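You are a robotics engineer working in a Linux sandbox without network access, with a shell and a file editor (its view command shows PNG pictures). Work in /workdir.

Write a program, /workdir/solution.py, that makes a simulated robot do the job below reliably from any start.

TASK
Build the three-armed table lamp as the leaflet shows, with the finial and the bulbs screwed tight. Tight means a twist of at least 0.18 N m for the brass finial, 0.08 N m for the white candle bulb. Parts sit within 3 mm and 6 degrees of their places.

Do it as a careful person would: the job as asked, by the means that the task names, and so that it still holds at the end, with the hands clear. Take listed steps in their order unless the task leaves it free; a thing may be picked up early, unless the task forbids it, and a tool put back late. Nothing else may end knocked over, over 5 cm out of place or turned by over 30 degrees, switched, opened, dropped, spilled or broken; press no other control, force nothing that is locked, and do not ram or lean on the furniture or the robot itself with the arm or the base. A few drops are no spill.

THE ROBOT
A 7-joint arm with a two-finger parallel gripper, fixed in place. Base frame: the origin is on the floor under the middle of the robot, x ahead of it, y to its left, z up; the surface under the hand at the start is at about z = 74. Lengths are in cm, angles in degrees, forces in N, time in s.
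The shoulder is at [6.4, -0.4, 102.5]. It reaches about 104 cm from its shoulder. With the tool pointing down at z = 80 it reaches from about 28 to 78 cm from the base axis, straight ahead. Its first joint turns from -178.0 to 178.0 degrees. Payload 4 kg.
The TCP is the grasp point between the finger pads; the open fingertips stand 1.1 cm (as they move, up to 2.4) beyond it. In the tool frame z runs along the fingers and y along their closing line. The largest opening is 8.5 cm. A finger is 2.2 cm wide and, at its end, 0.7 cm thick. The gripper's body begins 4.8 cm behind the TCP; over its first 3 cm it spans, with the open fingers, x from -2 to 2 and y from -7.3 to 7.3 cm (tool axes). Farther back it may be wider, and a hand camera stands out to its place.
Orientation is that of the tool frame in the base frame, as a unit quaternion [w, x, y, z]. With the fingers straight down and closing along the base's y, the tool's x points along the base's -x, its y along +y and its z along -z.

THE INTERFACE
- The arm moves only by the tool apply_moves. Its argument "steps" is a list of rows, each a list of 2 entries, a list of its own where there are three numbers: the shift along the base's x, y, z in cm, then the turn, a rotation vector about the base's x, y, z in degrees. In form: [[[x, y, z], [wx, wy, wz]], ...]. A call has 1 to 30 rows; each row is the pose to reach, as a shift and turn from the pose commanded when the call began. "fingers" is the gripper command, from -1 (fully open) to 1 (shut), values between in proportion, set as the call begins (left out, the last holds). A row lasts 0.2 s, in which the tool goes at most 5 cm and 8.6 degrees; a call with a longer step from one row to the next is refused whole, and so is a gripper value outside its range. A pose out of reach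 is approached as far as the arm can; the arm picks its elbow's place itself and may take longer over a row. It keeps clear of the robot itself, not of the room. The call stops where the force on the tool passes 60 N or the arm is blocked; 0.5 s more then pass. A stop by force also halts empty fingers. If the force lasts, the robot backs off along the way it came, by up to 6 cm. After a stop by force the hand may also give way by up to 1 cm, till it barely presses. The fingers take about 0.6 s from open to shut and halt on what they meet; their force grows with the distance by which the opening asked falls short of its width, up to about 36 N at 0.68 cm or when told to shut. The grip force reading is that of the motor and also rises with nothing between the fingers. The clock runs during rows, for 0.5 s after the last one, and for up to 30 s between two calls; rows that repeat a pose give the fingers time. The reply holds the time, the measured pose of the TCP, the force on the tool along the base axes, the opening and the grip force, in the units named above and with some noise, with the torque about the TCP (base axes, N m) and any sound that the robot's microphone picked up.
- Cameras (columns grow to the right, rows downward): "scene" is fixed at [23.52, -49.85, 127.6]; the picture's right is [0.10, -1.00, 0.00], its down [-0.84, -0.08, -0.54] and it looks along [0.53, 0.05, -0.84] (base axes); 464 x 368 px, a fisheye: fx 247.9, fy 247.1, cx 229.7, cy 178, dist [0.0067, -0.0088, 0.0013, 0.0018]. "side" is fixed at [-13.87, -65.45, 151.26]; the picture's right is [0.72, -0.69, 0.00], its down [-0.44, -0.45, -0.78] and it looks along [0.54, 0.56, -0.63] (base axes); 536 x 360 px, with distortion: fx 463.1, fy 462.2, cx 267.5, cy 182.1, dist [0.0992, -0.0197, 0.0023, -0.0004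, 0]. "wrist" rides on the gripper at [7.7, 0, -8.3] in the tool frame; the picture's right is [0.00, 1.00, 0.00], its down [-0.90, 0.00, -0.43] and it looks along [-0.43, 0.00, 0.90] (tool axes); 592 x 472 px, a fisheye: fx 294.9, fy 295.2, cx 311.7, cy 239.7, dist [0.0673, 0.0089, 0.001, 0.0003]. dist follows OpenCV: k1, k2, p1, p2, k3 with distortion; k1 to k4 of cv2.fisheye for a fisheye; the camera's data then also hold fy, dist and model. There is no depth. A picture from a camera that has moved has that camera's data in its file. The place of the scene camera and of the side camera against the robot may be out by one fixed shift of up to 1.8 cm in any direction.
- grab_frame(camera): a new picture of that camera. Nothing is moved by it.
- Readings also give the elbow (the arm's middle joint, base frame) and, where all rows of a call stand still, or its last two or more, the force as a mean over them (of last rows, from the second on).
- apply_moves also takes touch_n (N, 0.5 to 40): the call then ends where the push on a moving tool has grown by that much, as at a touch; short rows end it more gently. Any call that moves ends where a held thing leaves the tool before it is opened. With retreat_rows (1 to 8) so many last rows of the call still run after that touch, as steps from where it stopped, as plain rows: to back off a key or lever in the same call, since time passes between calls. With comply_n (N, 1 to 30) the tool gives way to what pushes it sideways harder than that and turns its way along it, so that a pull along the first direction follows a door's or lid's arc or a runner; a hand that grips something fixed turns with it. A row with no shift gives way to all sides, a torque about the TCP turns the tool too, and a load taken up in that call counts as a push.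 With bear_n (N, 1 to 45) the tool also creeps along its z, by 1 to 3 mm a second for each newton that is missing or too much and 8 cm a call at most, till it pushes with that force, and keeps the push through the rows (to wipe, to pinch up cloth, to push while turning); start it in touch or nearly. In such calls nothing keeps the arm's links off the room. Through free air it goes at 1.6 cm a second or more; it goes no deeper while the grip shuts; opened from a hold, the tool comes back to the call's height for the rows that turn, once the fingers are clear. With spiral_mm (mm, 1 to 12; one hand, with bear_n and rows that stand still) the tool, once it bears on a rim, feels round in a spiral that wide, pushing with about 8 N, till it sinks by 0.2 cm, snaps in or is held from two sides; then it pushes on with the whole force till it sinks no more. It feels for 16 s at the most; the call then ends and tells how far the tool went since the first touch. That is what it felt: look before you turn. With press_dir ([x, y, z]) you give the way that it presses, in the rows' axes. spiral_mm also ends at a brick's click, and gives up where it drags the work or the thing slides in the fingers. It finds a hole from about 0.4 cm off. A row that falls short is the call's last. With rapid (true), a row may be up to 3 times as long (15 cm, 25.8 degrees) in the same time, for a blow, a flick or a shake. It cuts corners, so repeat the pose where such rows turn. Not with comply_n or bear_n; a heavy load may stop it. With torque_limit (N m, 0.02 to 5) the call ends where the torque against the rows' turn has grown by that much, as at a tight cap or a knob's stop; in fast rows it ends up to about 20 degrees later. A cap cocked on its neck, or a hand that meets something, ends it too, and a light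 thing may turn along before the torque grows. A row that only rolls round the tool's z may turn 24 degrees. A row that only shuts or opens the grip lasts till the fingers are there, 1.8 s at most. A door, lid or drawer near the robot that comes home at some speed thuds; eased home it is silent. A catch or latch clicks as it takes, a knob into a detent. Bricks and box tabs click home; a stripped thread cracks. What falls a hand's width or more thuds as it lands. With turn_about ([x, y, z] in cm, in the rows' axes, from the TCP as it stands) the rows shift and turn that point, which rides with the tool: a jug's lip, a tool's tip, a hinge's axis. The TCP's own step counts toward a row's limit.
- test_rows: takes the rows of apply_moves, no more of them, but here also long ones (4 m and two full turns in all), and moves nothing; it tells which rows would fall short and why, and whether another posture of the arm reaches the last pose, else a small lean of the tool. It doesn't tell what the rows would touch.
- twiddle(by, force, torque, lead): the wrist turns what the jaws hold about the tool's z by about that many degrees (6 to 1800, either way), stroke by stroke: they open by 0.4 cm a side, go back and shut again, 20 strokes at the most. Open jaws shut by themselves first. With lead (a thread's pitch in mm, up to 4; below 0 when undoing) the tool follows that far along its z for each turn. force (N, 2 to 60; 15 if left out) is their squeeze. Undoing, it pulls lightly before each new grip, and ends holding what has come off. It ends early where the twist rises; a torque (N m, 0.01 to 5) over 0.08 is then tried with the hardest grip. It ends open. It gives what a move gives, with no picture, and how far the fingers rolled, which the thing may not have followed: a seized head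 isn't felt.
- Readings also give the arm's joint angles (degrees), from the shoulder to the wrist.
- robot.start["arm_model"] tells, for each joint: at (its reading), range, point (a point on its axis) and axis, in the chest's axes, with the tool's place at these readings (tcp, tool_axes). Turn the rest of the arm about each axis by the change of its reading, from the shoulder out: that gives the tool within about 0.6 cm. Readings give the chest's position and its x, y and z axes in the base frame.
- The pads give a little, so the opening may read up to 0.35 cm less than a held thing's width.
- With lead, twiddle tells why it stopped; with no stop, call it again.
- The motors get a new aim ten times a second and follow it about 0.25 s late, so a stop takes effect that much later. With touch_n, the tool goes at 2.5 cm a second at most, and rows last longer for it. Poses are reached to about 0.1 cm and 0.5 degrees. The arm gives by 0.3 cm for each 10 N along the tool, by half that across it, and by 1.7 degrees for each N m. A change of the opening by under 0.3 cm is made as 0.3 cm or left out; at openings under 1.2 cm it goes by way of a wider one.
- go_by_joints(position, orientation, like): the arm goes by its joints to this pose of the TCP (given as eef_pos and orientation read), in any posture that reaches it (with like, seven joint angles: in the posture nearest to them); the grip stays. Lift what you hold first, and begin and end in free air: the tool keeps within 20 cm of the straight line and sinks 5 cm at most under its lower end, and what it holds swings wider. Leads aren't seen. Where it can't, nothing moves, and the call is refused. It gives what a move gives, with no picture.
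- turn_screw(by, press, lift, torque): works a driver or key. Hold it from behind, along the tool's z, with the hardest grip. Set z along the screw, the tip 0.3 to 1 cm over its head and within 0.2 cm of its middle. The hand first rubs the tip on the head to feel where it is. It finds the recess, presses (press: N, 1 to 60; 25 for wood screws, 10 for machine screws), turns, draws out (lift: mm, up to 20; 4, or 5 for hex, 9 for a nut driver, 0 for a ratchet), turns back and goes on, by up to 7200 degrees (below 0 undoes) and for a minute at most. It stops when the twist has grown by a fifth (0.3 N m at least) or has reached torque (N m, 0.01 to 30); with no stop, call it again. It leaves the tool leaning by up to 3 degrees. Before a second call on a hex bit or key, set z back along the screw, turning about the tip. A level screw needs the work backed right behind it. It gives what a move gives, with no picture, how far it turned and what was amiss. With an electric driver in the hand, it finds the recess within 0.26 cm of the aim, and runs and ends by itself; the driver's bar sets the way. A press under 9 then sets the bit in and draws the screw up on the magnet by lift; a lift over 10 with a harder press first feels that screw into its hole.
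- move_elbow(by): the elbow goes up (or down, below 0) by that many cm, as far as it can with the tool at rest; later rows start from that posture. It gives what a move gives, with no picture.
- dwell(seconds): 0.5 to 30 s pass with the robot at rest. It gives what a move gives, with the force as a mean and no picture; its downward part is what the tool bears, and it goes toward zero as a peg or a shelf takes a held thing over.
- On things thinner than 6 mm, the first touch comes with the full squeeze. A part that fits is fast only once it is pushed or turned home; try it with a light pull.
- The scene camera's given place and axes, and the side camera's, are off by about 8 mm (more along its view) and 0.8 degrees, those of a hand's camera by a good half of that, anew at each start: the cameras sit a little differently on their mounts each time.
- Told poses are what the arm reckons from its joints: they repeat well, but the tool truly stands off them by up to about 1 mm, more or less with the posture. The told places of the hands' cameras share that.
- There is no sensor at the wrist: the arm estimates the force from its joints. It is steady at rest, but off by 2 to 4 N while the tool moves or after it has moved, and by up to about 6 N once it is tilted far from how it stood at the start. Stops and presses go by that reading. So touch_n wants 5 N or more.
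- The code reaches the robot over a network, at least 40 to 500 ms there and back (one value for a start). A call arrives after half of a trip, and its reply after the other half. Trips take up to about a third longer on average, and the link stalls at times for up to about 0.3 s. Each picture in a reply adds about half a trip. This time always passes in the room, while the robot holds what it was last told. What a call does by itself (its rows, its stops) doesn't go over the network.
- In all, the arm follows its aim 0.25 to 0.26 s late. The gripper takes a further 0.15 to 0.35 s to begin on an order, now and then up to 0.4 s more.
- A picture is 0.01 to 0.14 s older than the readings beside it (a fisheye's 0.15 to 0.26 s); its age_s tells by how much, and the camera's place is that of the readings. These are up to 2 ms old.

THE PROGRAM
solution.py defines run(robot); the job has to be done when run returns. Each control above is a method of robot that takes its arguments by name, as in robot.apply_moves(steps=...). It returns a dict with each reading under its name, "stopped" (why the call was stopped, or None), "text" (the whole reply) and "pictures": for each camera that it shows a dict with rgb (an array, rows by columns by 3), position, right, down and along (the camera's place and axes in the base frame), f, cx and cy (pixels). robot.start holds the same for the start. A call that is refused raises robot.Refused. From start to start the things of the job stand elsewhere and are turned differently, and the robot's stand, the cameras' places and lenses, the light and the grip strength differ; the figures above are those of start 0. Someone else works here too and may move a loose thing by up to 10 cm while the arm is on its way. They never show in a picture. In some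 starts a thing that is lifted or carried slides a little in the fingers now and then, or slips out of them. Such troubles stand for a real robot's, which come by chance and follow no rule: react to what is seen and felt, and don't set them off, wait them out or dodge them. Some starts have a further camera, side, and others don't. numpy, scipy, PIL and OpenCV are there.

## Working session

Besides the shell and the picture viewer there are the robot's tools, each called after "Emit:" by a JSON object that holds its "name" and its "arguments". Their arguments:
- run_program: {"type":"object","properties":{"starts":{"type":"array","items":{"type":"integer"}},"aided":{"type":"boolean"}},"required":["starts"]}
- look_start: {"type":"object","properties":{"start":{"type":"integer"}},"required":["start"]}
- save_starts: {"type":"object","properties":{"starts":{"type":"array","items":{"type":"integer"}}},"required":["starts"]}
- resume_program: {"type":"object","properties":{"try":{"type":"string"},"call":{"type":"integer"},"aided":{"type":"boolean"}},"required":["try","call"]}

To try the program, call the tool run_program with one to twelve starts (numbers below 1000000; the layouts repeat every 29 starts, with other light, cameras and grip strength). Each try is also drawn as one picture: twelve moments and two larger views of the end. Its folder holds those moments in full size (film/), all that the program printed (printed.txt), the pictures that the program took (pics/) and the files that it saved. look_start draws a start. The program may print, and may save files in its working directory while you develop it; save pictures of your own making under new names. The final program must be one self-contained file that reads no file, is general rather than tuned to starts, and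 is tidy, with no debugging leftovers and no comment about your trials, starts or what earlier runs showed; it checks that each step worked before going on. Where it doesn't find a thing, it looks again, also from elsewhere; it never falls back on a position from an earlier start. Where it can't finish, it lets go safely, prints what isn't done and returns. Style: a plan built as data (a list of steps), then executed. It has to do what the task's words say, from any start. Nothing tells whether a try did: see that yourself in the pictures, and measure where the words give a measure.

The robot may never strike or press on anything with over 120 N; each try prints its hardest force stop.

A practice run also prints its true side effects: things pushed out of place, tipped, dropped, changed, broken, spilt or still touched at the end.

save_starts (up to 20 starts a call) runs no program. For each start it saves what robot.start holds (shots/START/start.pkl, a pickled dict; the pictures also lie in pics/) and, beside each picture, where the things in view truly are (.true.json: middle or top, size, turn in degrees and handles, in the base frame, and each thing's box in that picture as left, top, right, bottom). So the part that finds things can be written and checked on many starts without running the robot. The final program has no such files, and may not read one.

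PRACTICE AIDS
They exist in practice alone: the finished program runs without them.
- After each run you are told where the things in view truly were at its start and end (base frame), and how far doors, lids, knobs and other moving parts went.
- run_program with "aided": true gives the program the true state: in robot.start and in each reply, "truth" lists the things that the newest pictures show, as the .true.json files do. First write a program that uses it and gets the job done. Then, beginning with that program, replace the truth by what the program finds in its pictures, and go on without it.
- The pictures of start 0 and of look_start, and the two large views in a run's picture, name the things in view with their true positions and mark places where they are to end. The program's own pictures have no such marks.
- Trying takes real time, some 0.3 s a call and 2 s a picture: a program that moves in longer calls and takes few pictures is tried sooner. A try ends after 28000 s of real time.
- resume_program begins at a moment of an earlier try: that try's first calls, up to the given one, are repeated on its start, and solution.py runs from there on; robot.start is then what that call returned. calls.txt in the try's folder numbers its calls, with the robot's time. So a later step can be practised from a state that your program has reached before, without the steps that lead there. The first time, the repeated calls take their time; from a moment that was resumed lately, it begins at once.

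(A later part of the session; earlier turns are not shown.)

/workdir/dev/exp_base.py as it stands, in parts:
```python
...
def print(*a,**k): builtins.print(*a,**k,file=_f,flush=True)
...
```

View /workdir/runs/032_start290020/film.png

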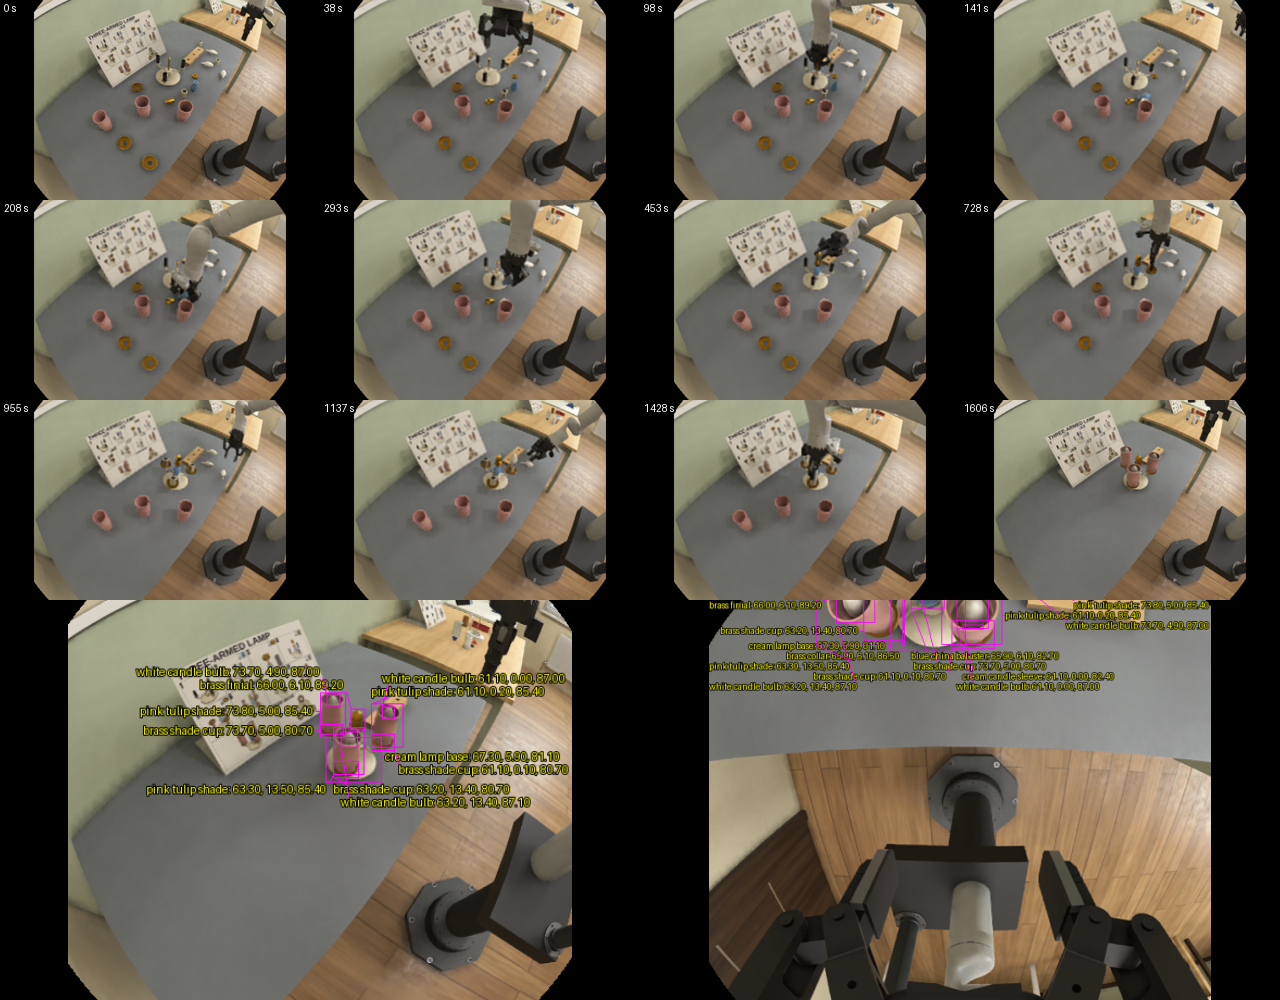

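Emit:
{"name": "run_program", "arguments": {"starts": [406017,435012,464004,493011,522023,551028]}}

```text
start 406017: the program ran to its end; ended at 1555 s after 583 calls; force stops 0; side effects: none; picture: runs/033_start406017/film.png
truly, at the start (base frame, cm): cream lamp base middle [71.7, -1.7, 81.1], turned -99.0 degrees; blue china baluster middle [61.8, -17.9, 77.2], turned 83.0 degrees; brass collar middle [76.2, -14.6, 74.6], turned -85.0 degrees; brass shade cup middle [58.8, 33.2, 74.7], turned 49.0 degrees; cream candle sleeve middle [47.5, -29.7, 75.9], turned -83.0 degrees; pink tulip shade middle [59.6, 22.3, 78.9], turned -74.0 degrees; brass shade cup middle [71.3, 33.1, 74.7], turned -3.0 degrees; cream candle sleeve middle [57.2, -10.6, 75.9], turned -80.0 degrees; pink tulip shade middle [47.9, 6.0, 78.9], turned 158.0 degrees; brass shade cup middle [48.0, 33.6, 74.7], turned -32.0 degrees; cream candle sleeve middle [49.8, -6.1, 75.9], turned -161.0 degrees; pink tulip shade middle [56.5, 11.7, 78.9], turned -176.0 degrees; brass finial middle [71.8, 12.6, 75.4], turned 9.0 degrees; white candle bulb middle [86.7, -28.8, 75.6], turned -55.0 degrees; white candle bulb middle [54.3, -34.0, 75.6], turned 81.0 degrees; white candle bulb middle [59.1, -25.8, 75.6], turned -97.0 degrees
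truly, at the end (base frame, cm): cream lamp base middle [67.5, -1.8, 81.1], turned -104.0 degrees; blue china baluster middle [66.3, -1.5, 82.7], turned 101.0 degrees; brass collar middle [66.3, -1.4, 86.5], turned -69.0 degrees; brass shade cup middle [73.9, -3.3, 80.7], turned 36.0 degrees; cream candle sleeve middle [60.9, -7.1, 82.4], turned -52.0 degrees; pink tulip shade middle [74.0, -3.3, 85.4], turned -104.0 degrees; brass shade cup middle [64.1, 6.0, 80.7], turned -63.0 degrees; cream candle sleeve middle [64.1, 6.0, 82.4], turned -65.0 degrees; pink tulip shade middle [64.2, 6.1, 85.4], turned 157.0 degrees; brass shade cup middle [60.9, -7.1, 80.7], turned -75.0 degrees; cream candle sleeve middle [73.9, -3.3, 82.4], turned -145.0 degrees; pink tulip shade middle [60.9, -7.0, 85.4], turned 168.0 degrees; brass finial middle [66.3, -1.5, 89.2], turned 98.0 degrees; white candle bulb middle [64.1, 6.0, 87.0], turned 108.0 degrees; white candle bulb middle [73.8, -3.4, 87.0], turned -130.0 degrees; white candle bulb middle [60.9, -7.1, 87.1], turned 87.0 degrees
The lamp is built.

start 435012: the program ran to its end; ended at 1615 s after 682 calls; force stops 0; side effects: none; picture: runs/033_start435012/film.png
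truly, at the start (base frame, cm): cream lamp base middle [70.9, 3.8, 81.1], turned 14.0 degrees; blue china baluster middle [50.1, -30.3, 77.2], turned 12.0 degrees; brass collar middle [44.2, -34.8, 74.6], turned -8.0 degrees; brass shade cup middle [70.9, 20.3, 74.7], turned 3.0 degrees; cream candle sleeve middle [81.2, -25.0, 75.9], turned 113.0 degrees; pink tulip shade middle [80.6, 44.8, 78.9], turned 162.0 degrees; brass shade cup middle [62.4, 33.5, 74.7], turned 16.0 degrees; cream candle sleeve middle [47.8, 1.9, 75.9], turned 25.0 degrees; pink tulip shade middle [53.4, 21.6, 78.9], turned -149.0 degrees; brass shade cup middle [55.6, 8.1, 74.7], turned -40.0 degrees; cream candle sleeve middle [80.7, -10.8, 75.9], turned -91.0 degrees; pink tulip shade middle [50.4, 34.6, 78.9], turned 78.0 degrees; brass finial middle [60.7, -18.9, 75.4], turned 136.0 degrees; white candle bulb middle [60.5, -43.4, 75.6], turned 140.0 degrees; white candle bulb middle [56.6, -9.2, 75.6], turned 16.0 degrees; white candle bulb middle [47.5, -22.0, 75.6], turned -88.0 degrees
truly, at the end (base frame, cm): cream lamp base middle [66.2, 3.5, 81.1], turned 17.0 degrees; blue china baluster middle [66.6, 2.3, 82.7], turned 36.0 degrees; brass collar middle [66.6, 2.2, 86.5], turned 36.0 degrees; brass shade cup middle [74.2, 0.5, 80.7], turned -45.0 degrees; cream candle sleeve middle [74.2, 0.6, 82.4], turned 155.0 degrees; pink tulip shade middle [74.2, 0.4, 85.4], turned 104.0 degrees; brass shade cup middle [64.3, 9.7, 80.7], turned -44.0 degrees; cream candle sleeve middle [64.3, 9.7, 82.4], turned 11.0 degrees; pink tulip shade middle [64.4, 9.8, 85.4], turned -164.0 degrees; brass shade cup middle [61.2, -3.4, 80.7], turned -84.0 degrees; cream candle sleeve middle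 [61.2, -3.4, 82.4], turned -75.0 degrees; pink tulip shade middle [61.3, -3.5, 85.4], turned 36.0 degrees; brass finial middle [66.6, 2.3, 89.2], turned 155.0 degrees; white candle bulb middle [64.3, 9.8, 87.0], turned 79.0 degrees; white candle bulb middle [74.2, 0.6, 87.1], turned -131.0 degrees; white candle bulb middle [61.2, -3.4, 87.1], turned 110.0 degrees
fit cup 2: a straight move ended early: stopped in row 12: the force on the tool changed by as much as was asked; the commanded pose now lies on the row's line, as far along as the tool got
fit bulb 3: the bulb has not gone down its thread
The lamp is built.

start 464004: the program ran to its end; ended at 1715 s after 664 calls; force stops 0; side effects: none; picture: runs/033_start464004/film.png
truly, at the start (base frame, cm): cream lamp base middle [56.7, -9.8, 81.1], turned -93.0 degrees; blue china baluster middle [62.4, -34.0, 77.2], turned 94.0 degrees; brass collar middle [54.9, -34.7, 74.6], turned -165.0 degrees; brass shade cup middle [72.4, 9.5, 74.7], turned -142.0 degrees; cream candle sleeve middle [78.5, -52.1, 75.9], turned 176.0 degrees; pink tulip shade middle [63.0, 36.9, 78.9], turned -120.0 degrees; brass shade cup middle [55.1, 25.3, 74.7], turned -99.0 degrees; cream candle sleeve middle [62.9, -25.6, 75.9], turned 172.0 degrees; pink tulip shade middle [76.9, 26.5, 78.9], turned -166.0 degrees; brass shade cup middle [62.0, 8.1, 74.7], turned -89.0 degrees; cream candle sleeve middle [81.9, -14.2, 75.9], turned 56.0 degrees; pink tulip shade middle [52.4, 3.9, 78.9], turned -98.0 degrees; brass finial middle [69.7, -10.9, 75.4], turned -172.0 degrees; white candle bulb middle [79.2, 0.0, 75.6], turned 158.0 degrees; white candle bulb middle [88.3, -32.5, 75.6], turned -8.0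 degrees; white candle bulb middle [62.7, -43.6, 75.6], turned 172.0 degrees
truly, at the end (base frame, cm): cream lamp base middle [56.7, -9.8, 81.1], turned -93.0 degrees; blue china baluster middle [55.5, -9.7, 82.7], turned 92.0 degrees; brass collar middle [55.5, -9.7, 86.5], turned -138.0 degrees; brass shade cup middle [51.1, -16.3, 80.7], turned -139.0 degrees; cream candle sleeve middle [63.2, -10.2, 82.4], turned -73.0 degrees; pink tulip shade middle [51.1, -16.3, 85.4], turned 180.0 degrees; brass shade cup middle [52.0, -2.8, 80.7], turned -70.0 degrees; cream candle sleeve middle [52.0, -2.8, 82.4], turned -158.0 degrees; pink tulip shade middle [63.3, -10.2, 85.4], turned 162.0 degrees; brass shade cup middle [63.2, -10.2, 80.7], turned -103.0 degrees; cream candle sleeve middle [51.2, -16.2, 82.4], turned 72.0 degrees; pink tulip shade middle [52.0, -2.8, 85.4], turned -90.0 degrees; brass finial middle [55.4, -9.7, 89.2], turned -120.0 degrees; white candle bulb middle [51.1, -16.2, 87.0], turned -162.0 degrees; white candle bulb middle [63.2, -10.2, 87.1], turned -2.0 degrees; white candle bulb middle [51.9, -2.8, 87.1], turned 64.0 degrees
fit the baluster: the baluster is not where it should be
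fit bulb 3: the bulb lies otherwise than it seemed
The lamp is built.

start 493011: the program ran to its end; ended at 1444 s after 588 calls; force stops 0; side effects: none; picture: runs/033_start493011/film.png
truly, at the start (base frame, cm): cream lamp base middle [54.8, 31.7, 81.1], turned 12.0 degrees; blue china baluster middle [65.2, 5.9, 77.2], turned -157.0 degrees; brass collar middle [37.8, 17.0, 74.6], turned 23.0 degrees; brass shade cup middle [43.9, 48.2, 74.7], turned 73.0 degrees; cream candle sleeve middle [57.3, 15.3, 75.9], turned -122.0 degrees; pink tulip shade middle [37.4, 37.9, 78.9], turned -59.0 degrees; brass shade cup middle [54.9, 62.9, 74.7], turned 42.0 degrees; cream candle sleeve middle [32.7, 17.8, 75.9], turned -83.0 degrees; pink tulip shade middle [36.1, 65.8, 78.9], turned 3.0 degrees; brass shade cup middle [32.1, 54.2, 74.7], turned -131.0 degrees; cream candle sleeve middle [45.1, 9.0, 75.9], turned -113.0 degrees; pink tulip shade middle [69.7, 55.9, 78.9], turned 159.0 degrees; brass finial middle [66.0, 15.2, 75.4], turned 52.0 degrees; white candle bulb middle [40.5, 28.0, 75.6], turned 15.0 degrees; white candle bulb middle [45.1, -9.6, 75.6], turned 38.0 degrees; white candle bulb middle [74.2, -1.7, 75.6], turned 48.0 degrees
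truly, at the end (base frame, cm): cream lamp base middle [54.8, 31.7, 81.1], turned 12.0 degrees; blue china baluster middle [55.0, 30.5, 82.7], turned -127.0 degrees; brass collar middle [55.1, 30.5, 86.5], turned 38.0 degrees; brass shade cup middle [49.2, 25.3, 80.7], turned 28.0 degrees; cream candle sleeve middle [62.5, 28.0, 82.4], turned -122.0 degrees; pink tulip shade middle [49.3, 25.3, 85.4], turned -74.0 degrees; brass shade cup middle [53.5, 38.2, 80.7], turned -17.0 degrees; cream candle sleeve middle [53.5, 38.1, 82.4], turned -65.0 degrees; pink tulip shade middle [62.5, 28.0, 85.4], turned -42.0 degrees; brass shade cup middle [62.5, 28.0, 80.7], turned -131.0 degrees; cream candle sleeve middle [49.3, 25.3, 82.4], turned -98.0 degrees; pink tulip shade middle [53.4, 38.1, 85.4], turned 173.0 degrees; brass finial middle [55.1, 30.5, 89.2], turned 124.0 degrees; white candle bulb middle [53.5, 38.1, 87.1], turned 112.0 degrees; white candle bulb middle [49.2, 25.3, 87.0], turned -86.0 degrees; white candle bulb middle [62.5, 28.0, 87.1], turned -111.0 degrees
The lamp is built.

start 522023: the program ran to its end; ended at 1619 s after 624 calls; force stops 0; side effects: none; picture: runs/033_start522023/film.png
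truly, at the start (base frame, cm): cream lamp base middle [58.8, 12.5, 81.1], turned 103.0 degrees; blue china baluster middle [37.0, -5.9, 77.2], turned -116.0 degrees; brass collar middle [58.6, -2.5, 74.6], turned 178.0 degrees; brass shade cup middle [75.5, 48.6, 74.7], turned 138.0 degrees; cream candle sleeve middle [43.0, 2.0, 75.9], turned -66.0 degrees; pink tulip shade middle [52.0, 31.1, 78.9], turned -91.0 degrees; brass shade cup middle [43.6, 32.2, 74.7], turned -17.0 degrees; cream candle sleeve middle [33.1, -14.5, 75.9], turned -97.0 degrees; pink tulip shade middle [41.4, 15.7, 78.9], turned -60.0 degrees; brass shade cup middle [64.1, 34.1, 74.7], turned -82.0 degrees; cream candle sleeve middle [42.0, -31.0, 75.9], turned 84.0 degrees; pink tulip shade middle [50.6, 54.7, 78.9], turned 81.0 degrees; brass finial middle [47.9, -15.5, 75.4], turned 178.0 degrees; white candle bulb middle [58.0, -33.4, 75.6], turned 93.0 degrees; white candle bulb middle [80.2, -15.3, 75.6], turned -41.0 degrees; white candle bulb middle [45.6, -19.9, 75.6], turned 65.0 degrees
truly, at the end (base frame, cm): cream lamp base middle [58.8, 12.4, 81.1], turned 103.0 degrees; blue china baluster middle [60.0, 12.7, 82.7], turned -88.0 degrees; brass collar middle [60.1, 12.7, 86.5], turned -166.0 degrees; brass shade cup middle [52.5, 10.8, 80.7], turned 63.0 degrees; cream candle sleeve middle [65.5, 7.1, 82.4], turned -65.0 degrees; pink tulip shade middle [65.5, 7.1, 85.4], turned -121.0 degrees; brass shade cup middle [62.3, 20.2, 80.7], turned -76.0 degrees; cream candle sleeve middle [52.5, 10.9, 82.4], turned -52.0 degrees; pink tulip shade middle [62.3, 20.2, 85.4], turned -60.0 degrees; brass shade cup middle [65.4, 7.0, 80.7], turned -111.0 degrees; cream candle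 sleeve middle [62.3, 20.2, 82.4], turned 145.0 degrees; pink tulip shade middle [52.5, 10.9, 85.4], turned 51.0 degrees; brass finial middle [60.1, 12.7, 89.2], turned -85.0 degrees; white candle bulb middle [62.3, 20.1, 87.0], turned 104.0 degrees; white candle bulb middle [52.5, 10.8, 87.0], turned 95.0 degrees; white candle bulb middle [65.4, 7.0, 87.1], turned -116.0 degrees
The lamp is built.

start 551028: the program ran to its end; ended at 1585 s after 670 calls; force stops 0; side effects: none; picture: runs/033_start551028/film.png
truly, at the start (base frame, cm): cream lamp base middle [52.1, 6.7, 81.1], turned 177.0 degrees; blue china baluster middle [43.8, -29.4, 77.2], turned 115.0 degrees; brass collar middle [51.4, -12.7, 74.6], turned -40.0 degrees; brass shade cup middle [51.3, 21.3, 74.7], turned -145.0 degrees; cream candle sleeve middle [70.3, -24.6, 75.9], turned 168.0 degrees; pink tulip shade middle [48.0, 41.9, 78.9], turned -162.0 degrees; brass shade cup middle [65.1, 21.3, 74.7], turned -131.0 degrees; cream candle sleeve middle [69.7, -37.5, 75.9], turned 29.0 degrees; pink tulip shade middle [67.6, 10.6, 78.9], turned 120.0 degrees; brass shade cup middle [62.7, 30.8, 74.7], turned -29.0 degrees; cream candle sleeve middle [37.8, -21.6, 75.9], turned -54.0 degrees; pink tulip shade middle [40.9, 31.5, 78.9], turned -32.0 degrees; brass finial middle [62.7, -16.1, 75.4], turned 105.0 degrees; white candle bulb middle [68.3, -33.4, 75.6], turned -105.0 degrees; white candle bulb middle [40.2, -15.5, 75.6], turned -108.0 degrees; white candle bulb middle [45.4, -38.0, 75.6], turned 114.0 degrees
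truly, at the end (base frame, cm): cream lamp base middle [52.0, 6.7, 81.1], turned 176.0 degrees; blue china baluster middle [52.0, 8.0, 82.7], turned 159.0 degrees; brass collar middle [52.1, 8.0, 86.5], turned -15.0 degrees; brass shade cup middle [45.6, 12.3, 80.7], turned -163.0 degrees; cream candle sleeve middle [45.6, 12.4, 82.4], turned -164.0 degrees; pink tulip shade middle [59.1, 11.6, 85.4], turned 168.0 degrees; brass shade cup middle [51.6, 0.2, 80.7], turned -130.0 degrees; cream candle sleeve middle [51.7, 0.2, 82.4], turned 91.0 degrees; pink tulip shade middle [51.7, 0.2, 85.4], turned 116.0 degrees; brass shade cup middle [59.1, 11.6, 80.7], turned -68.0 degrees; cream candle sleeve middle [59.1, 11.5, 82.4], turned -9.0 degrees; pink tulip shade middle [45.6, 12.4, 85.4], turned -62.0 degrees; brass finial middle [52.1, 8.0, 89.2], turned 92.0 degrees; white candle bulb middle [45.6, 12.3, 87.0], turned 109.0 degrees; white candle bulb middle [51.6, 0.2, 87.0], turned -138.0 degrees; white candle bulb middle [59.1, 11.5, 87.1], turned -106.0 degrees
The lamp is built.
```

```bash
cd /workdir && cmp solution.py dev/final_v3.py && echo same && wc -l solution.py && python -c "import ast;ast.parse(open('solution.py').read());print('ok')" && grep -nE "open\(|truth|pickle|imwrite|np\.load|np\.save" solution.py; grep -n "#" solution.py | head -80
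```

```text
same
1497 solution.py
ok
23:# ---------------------------------------------------------------- geometry
238:# ---------------------------------------------------------------- the things (cm, each from its foot)
298:# The angles from upright at which a thing can rest on the table.
301:# The angles at which a thing may come to lie after a fall.
303:# How much lower than its round outline a thing lies.
339:# ---------------------------------------------------------------- the wrist camera
548:# ---------------------------------------------------------------- finding things
720:# ---------------------------------------------------------------- the arm
872:# ---------------------------------------------------------------- planning moves
874:# The pads meet a part `height` above its foot, where it is `width` wide, `bite` behind the fingertips.
884:# Where a part is to rest, at which tilt, and from how far above it has to come down.
886:# A pose of the tool that is reached straight from above, with the joint angles up there.
1048:# ---------------------------------------------------------------- building
1050:# A part's foot passes the `top` of its peg and comes to rest at `height` above the table, give or take `slack`.
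1055:# Screwing takes a part `travel` cm down, by `pitch` mm a turn. Twists in N m: the one to `aim` at, and the `least`.
1060:# The tilts at which a part is put down, the best first. A cup that is let go on its edge tips upright.
1062:# How far over the table a part may be let go, where the fingertips stand out below it.
1066:# Sideways offsets at which a part that has landed on a rim is tried again.
1082:    # -- looking
1165:        # One picture tells too little about how far off a rounded part is.
1176:    # -- moving
1219:    # -- handling parts
1313:            # They may lie otherwise than they seem to, so the next survey is to find them afresh.
1394:        # Slowly turned pads creep, so they show less than the twist at which the strokes have stopped.
1403:    # -- the steps of the plan
1477:# ---------------------------------------------------------------- the plan
```

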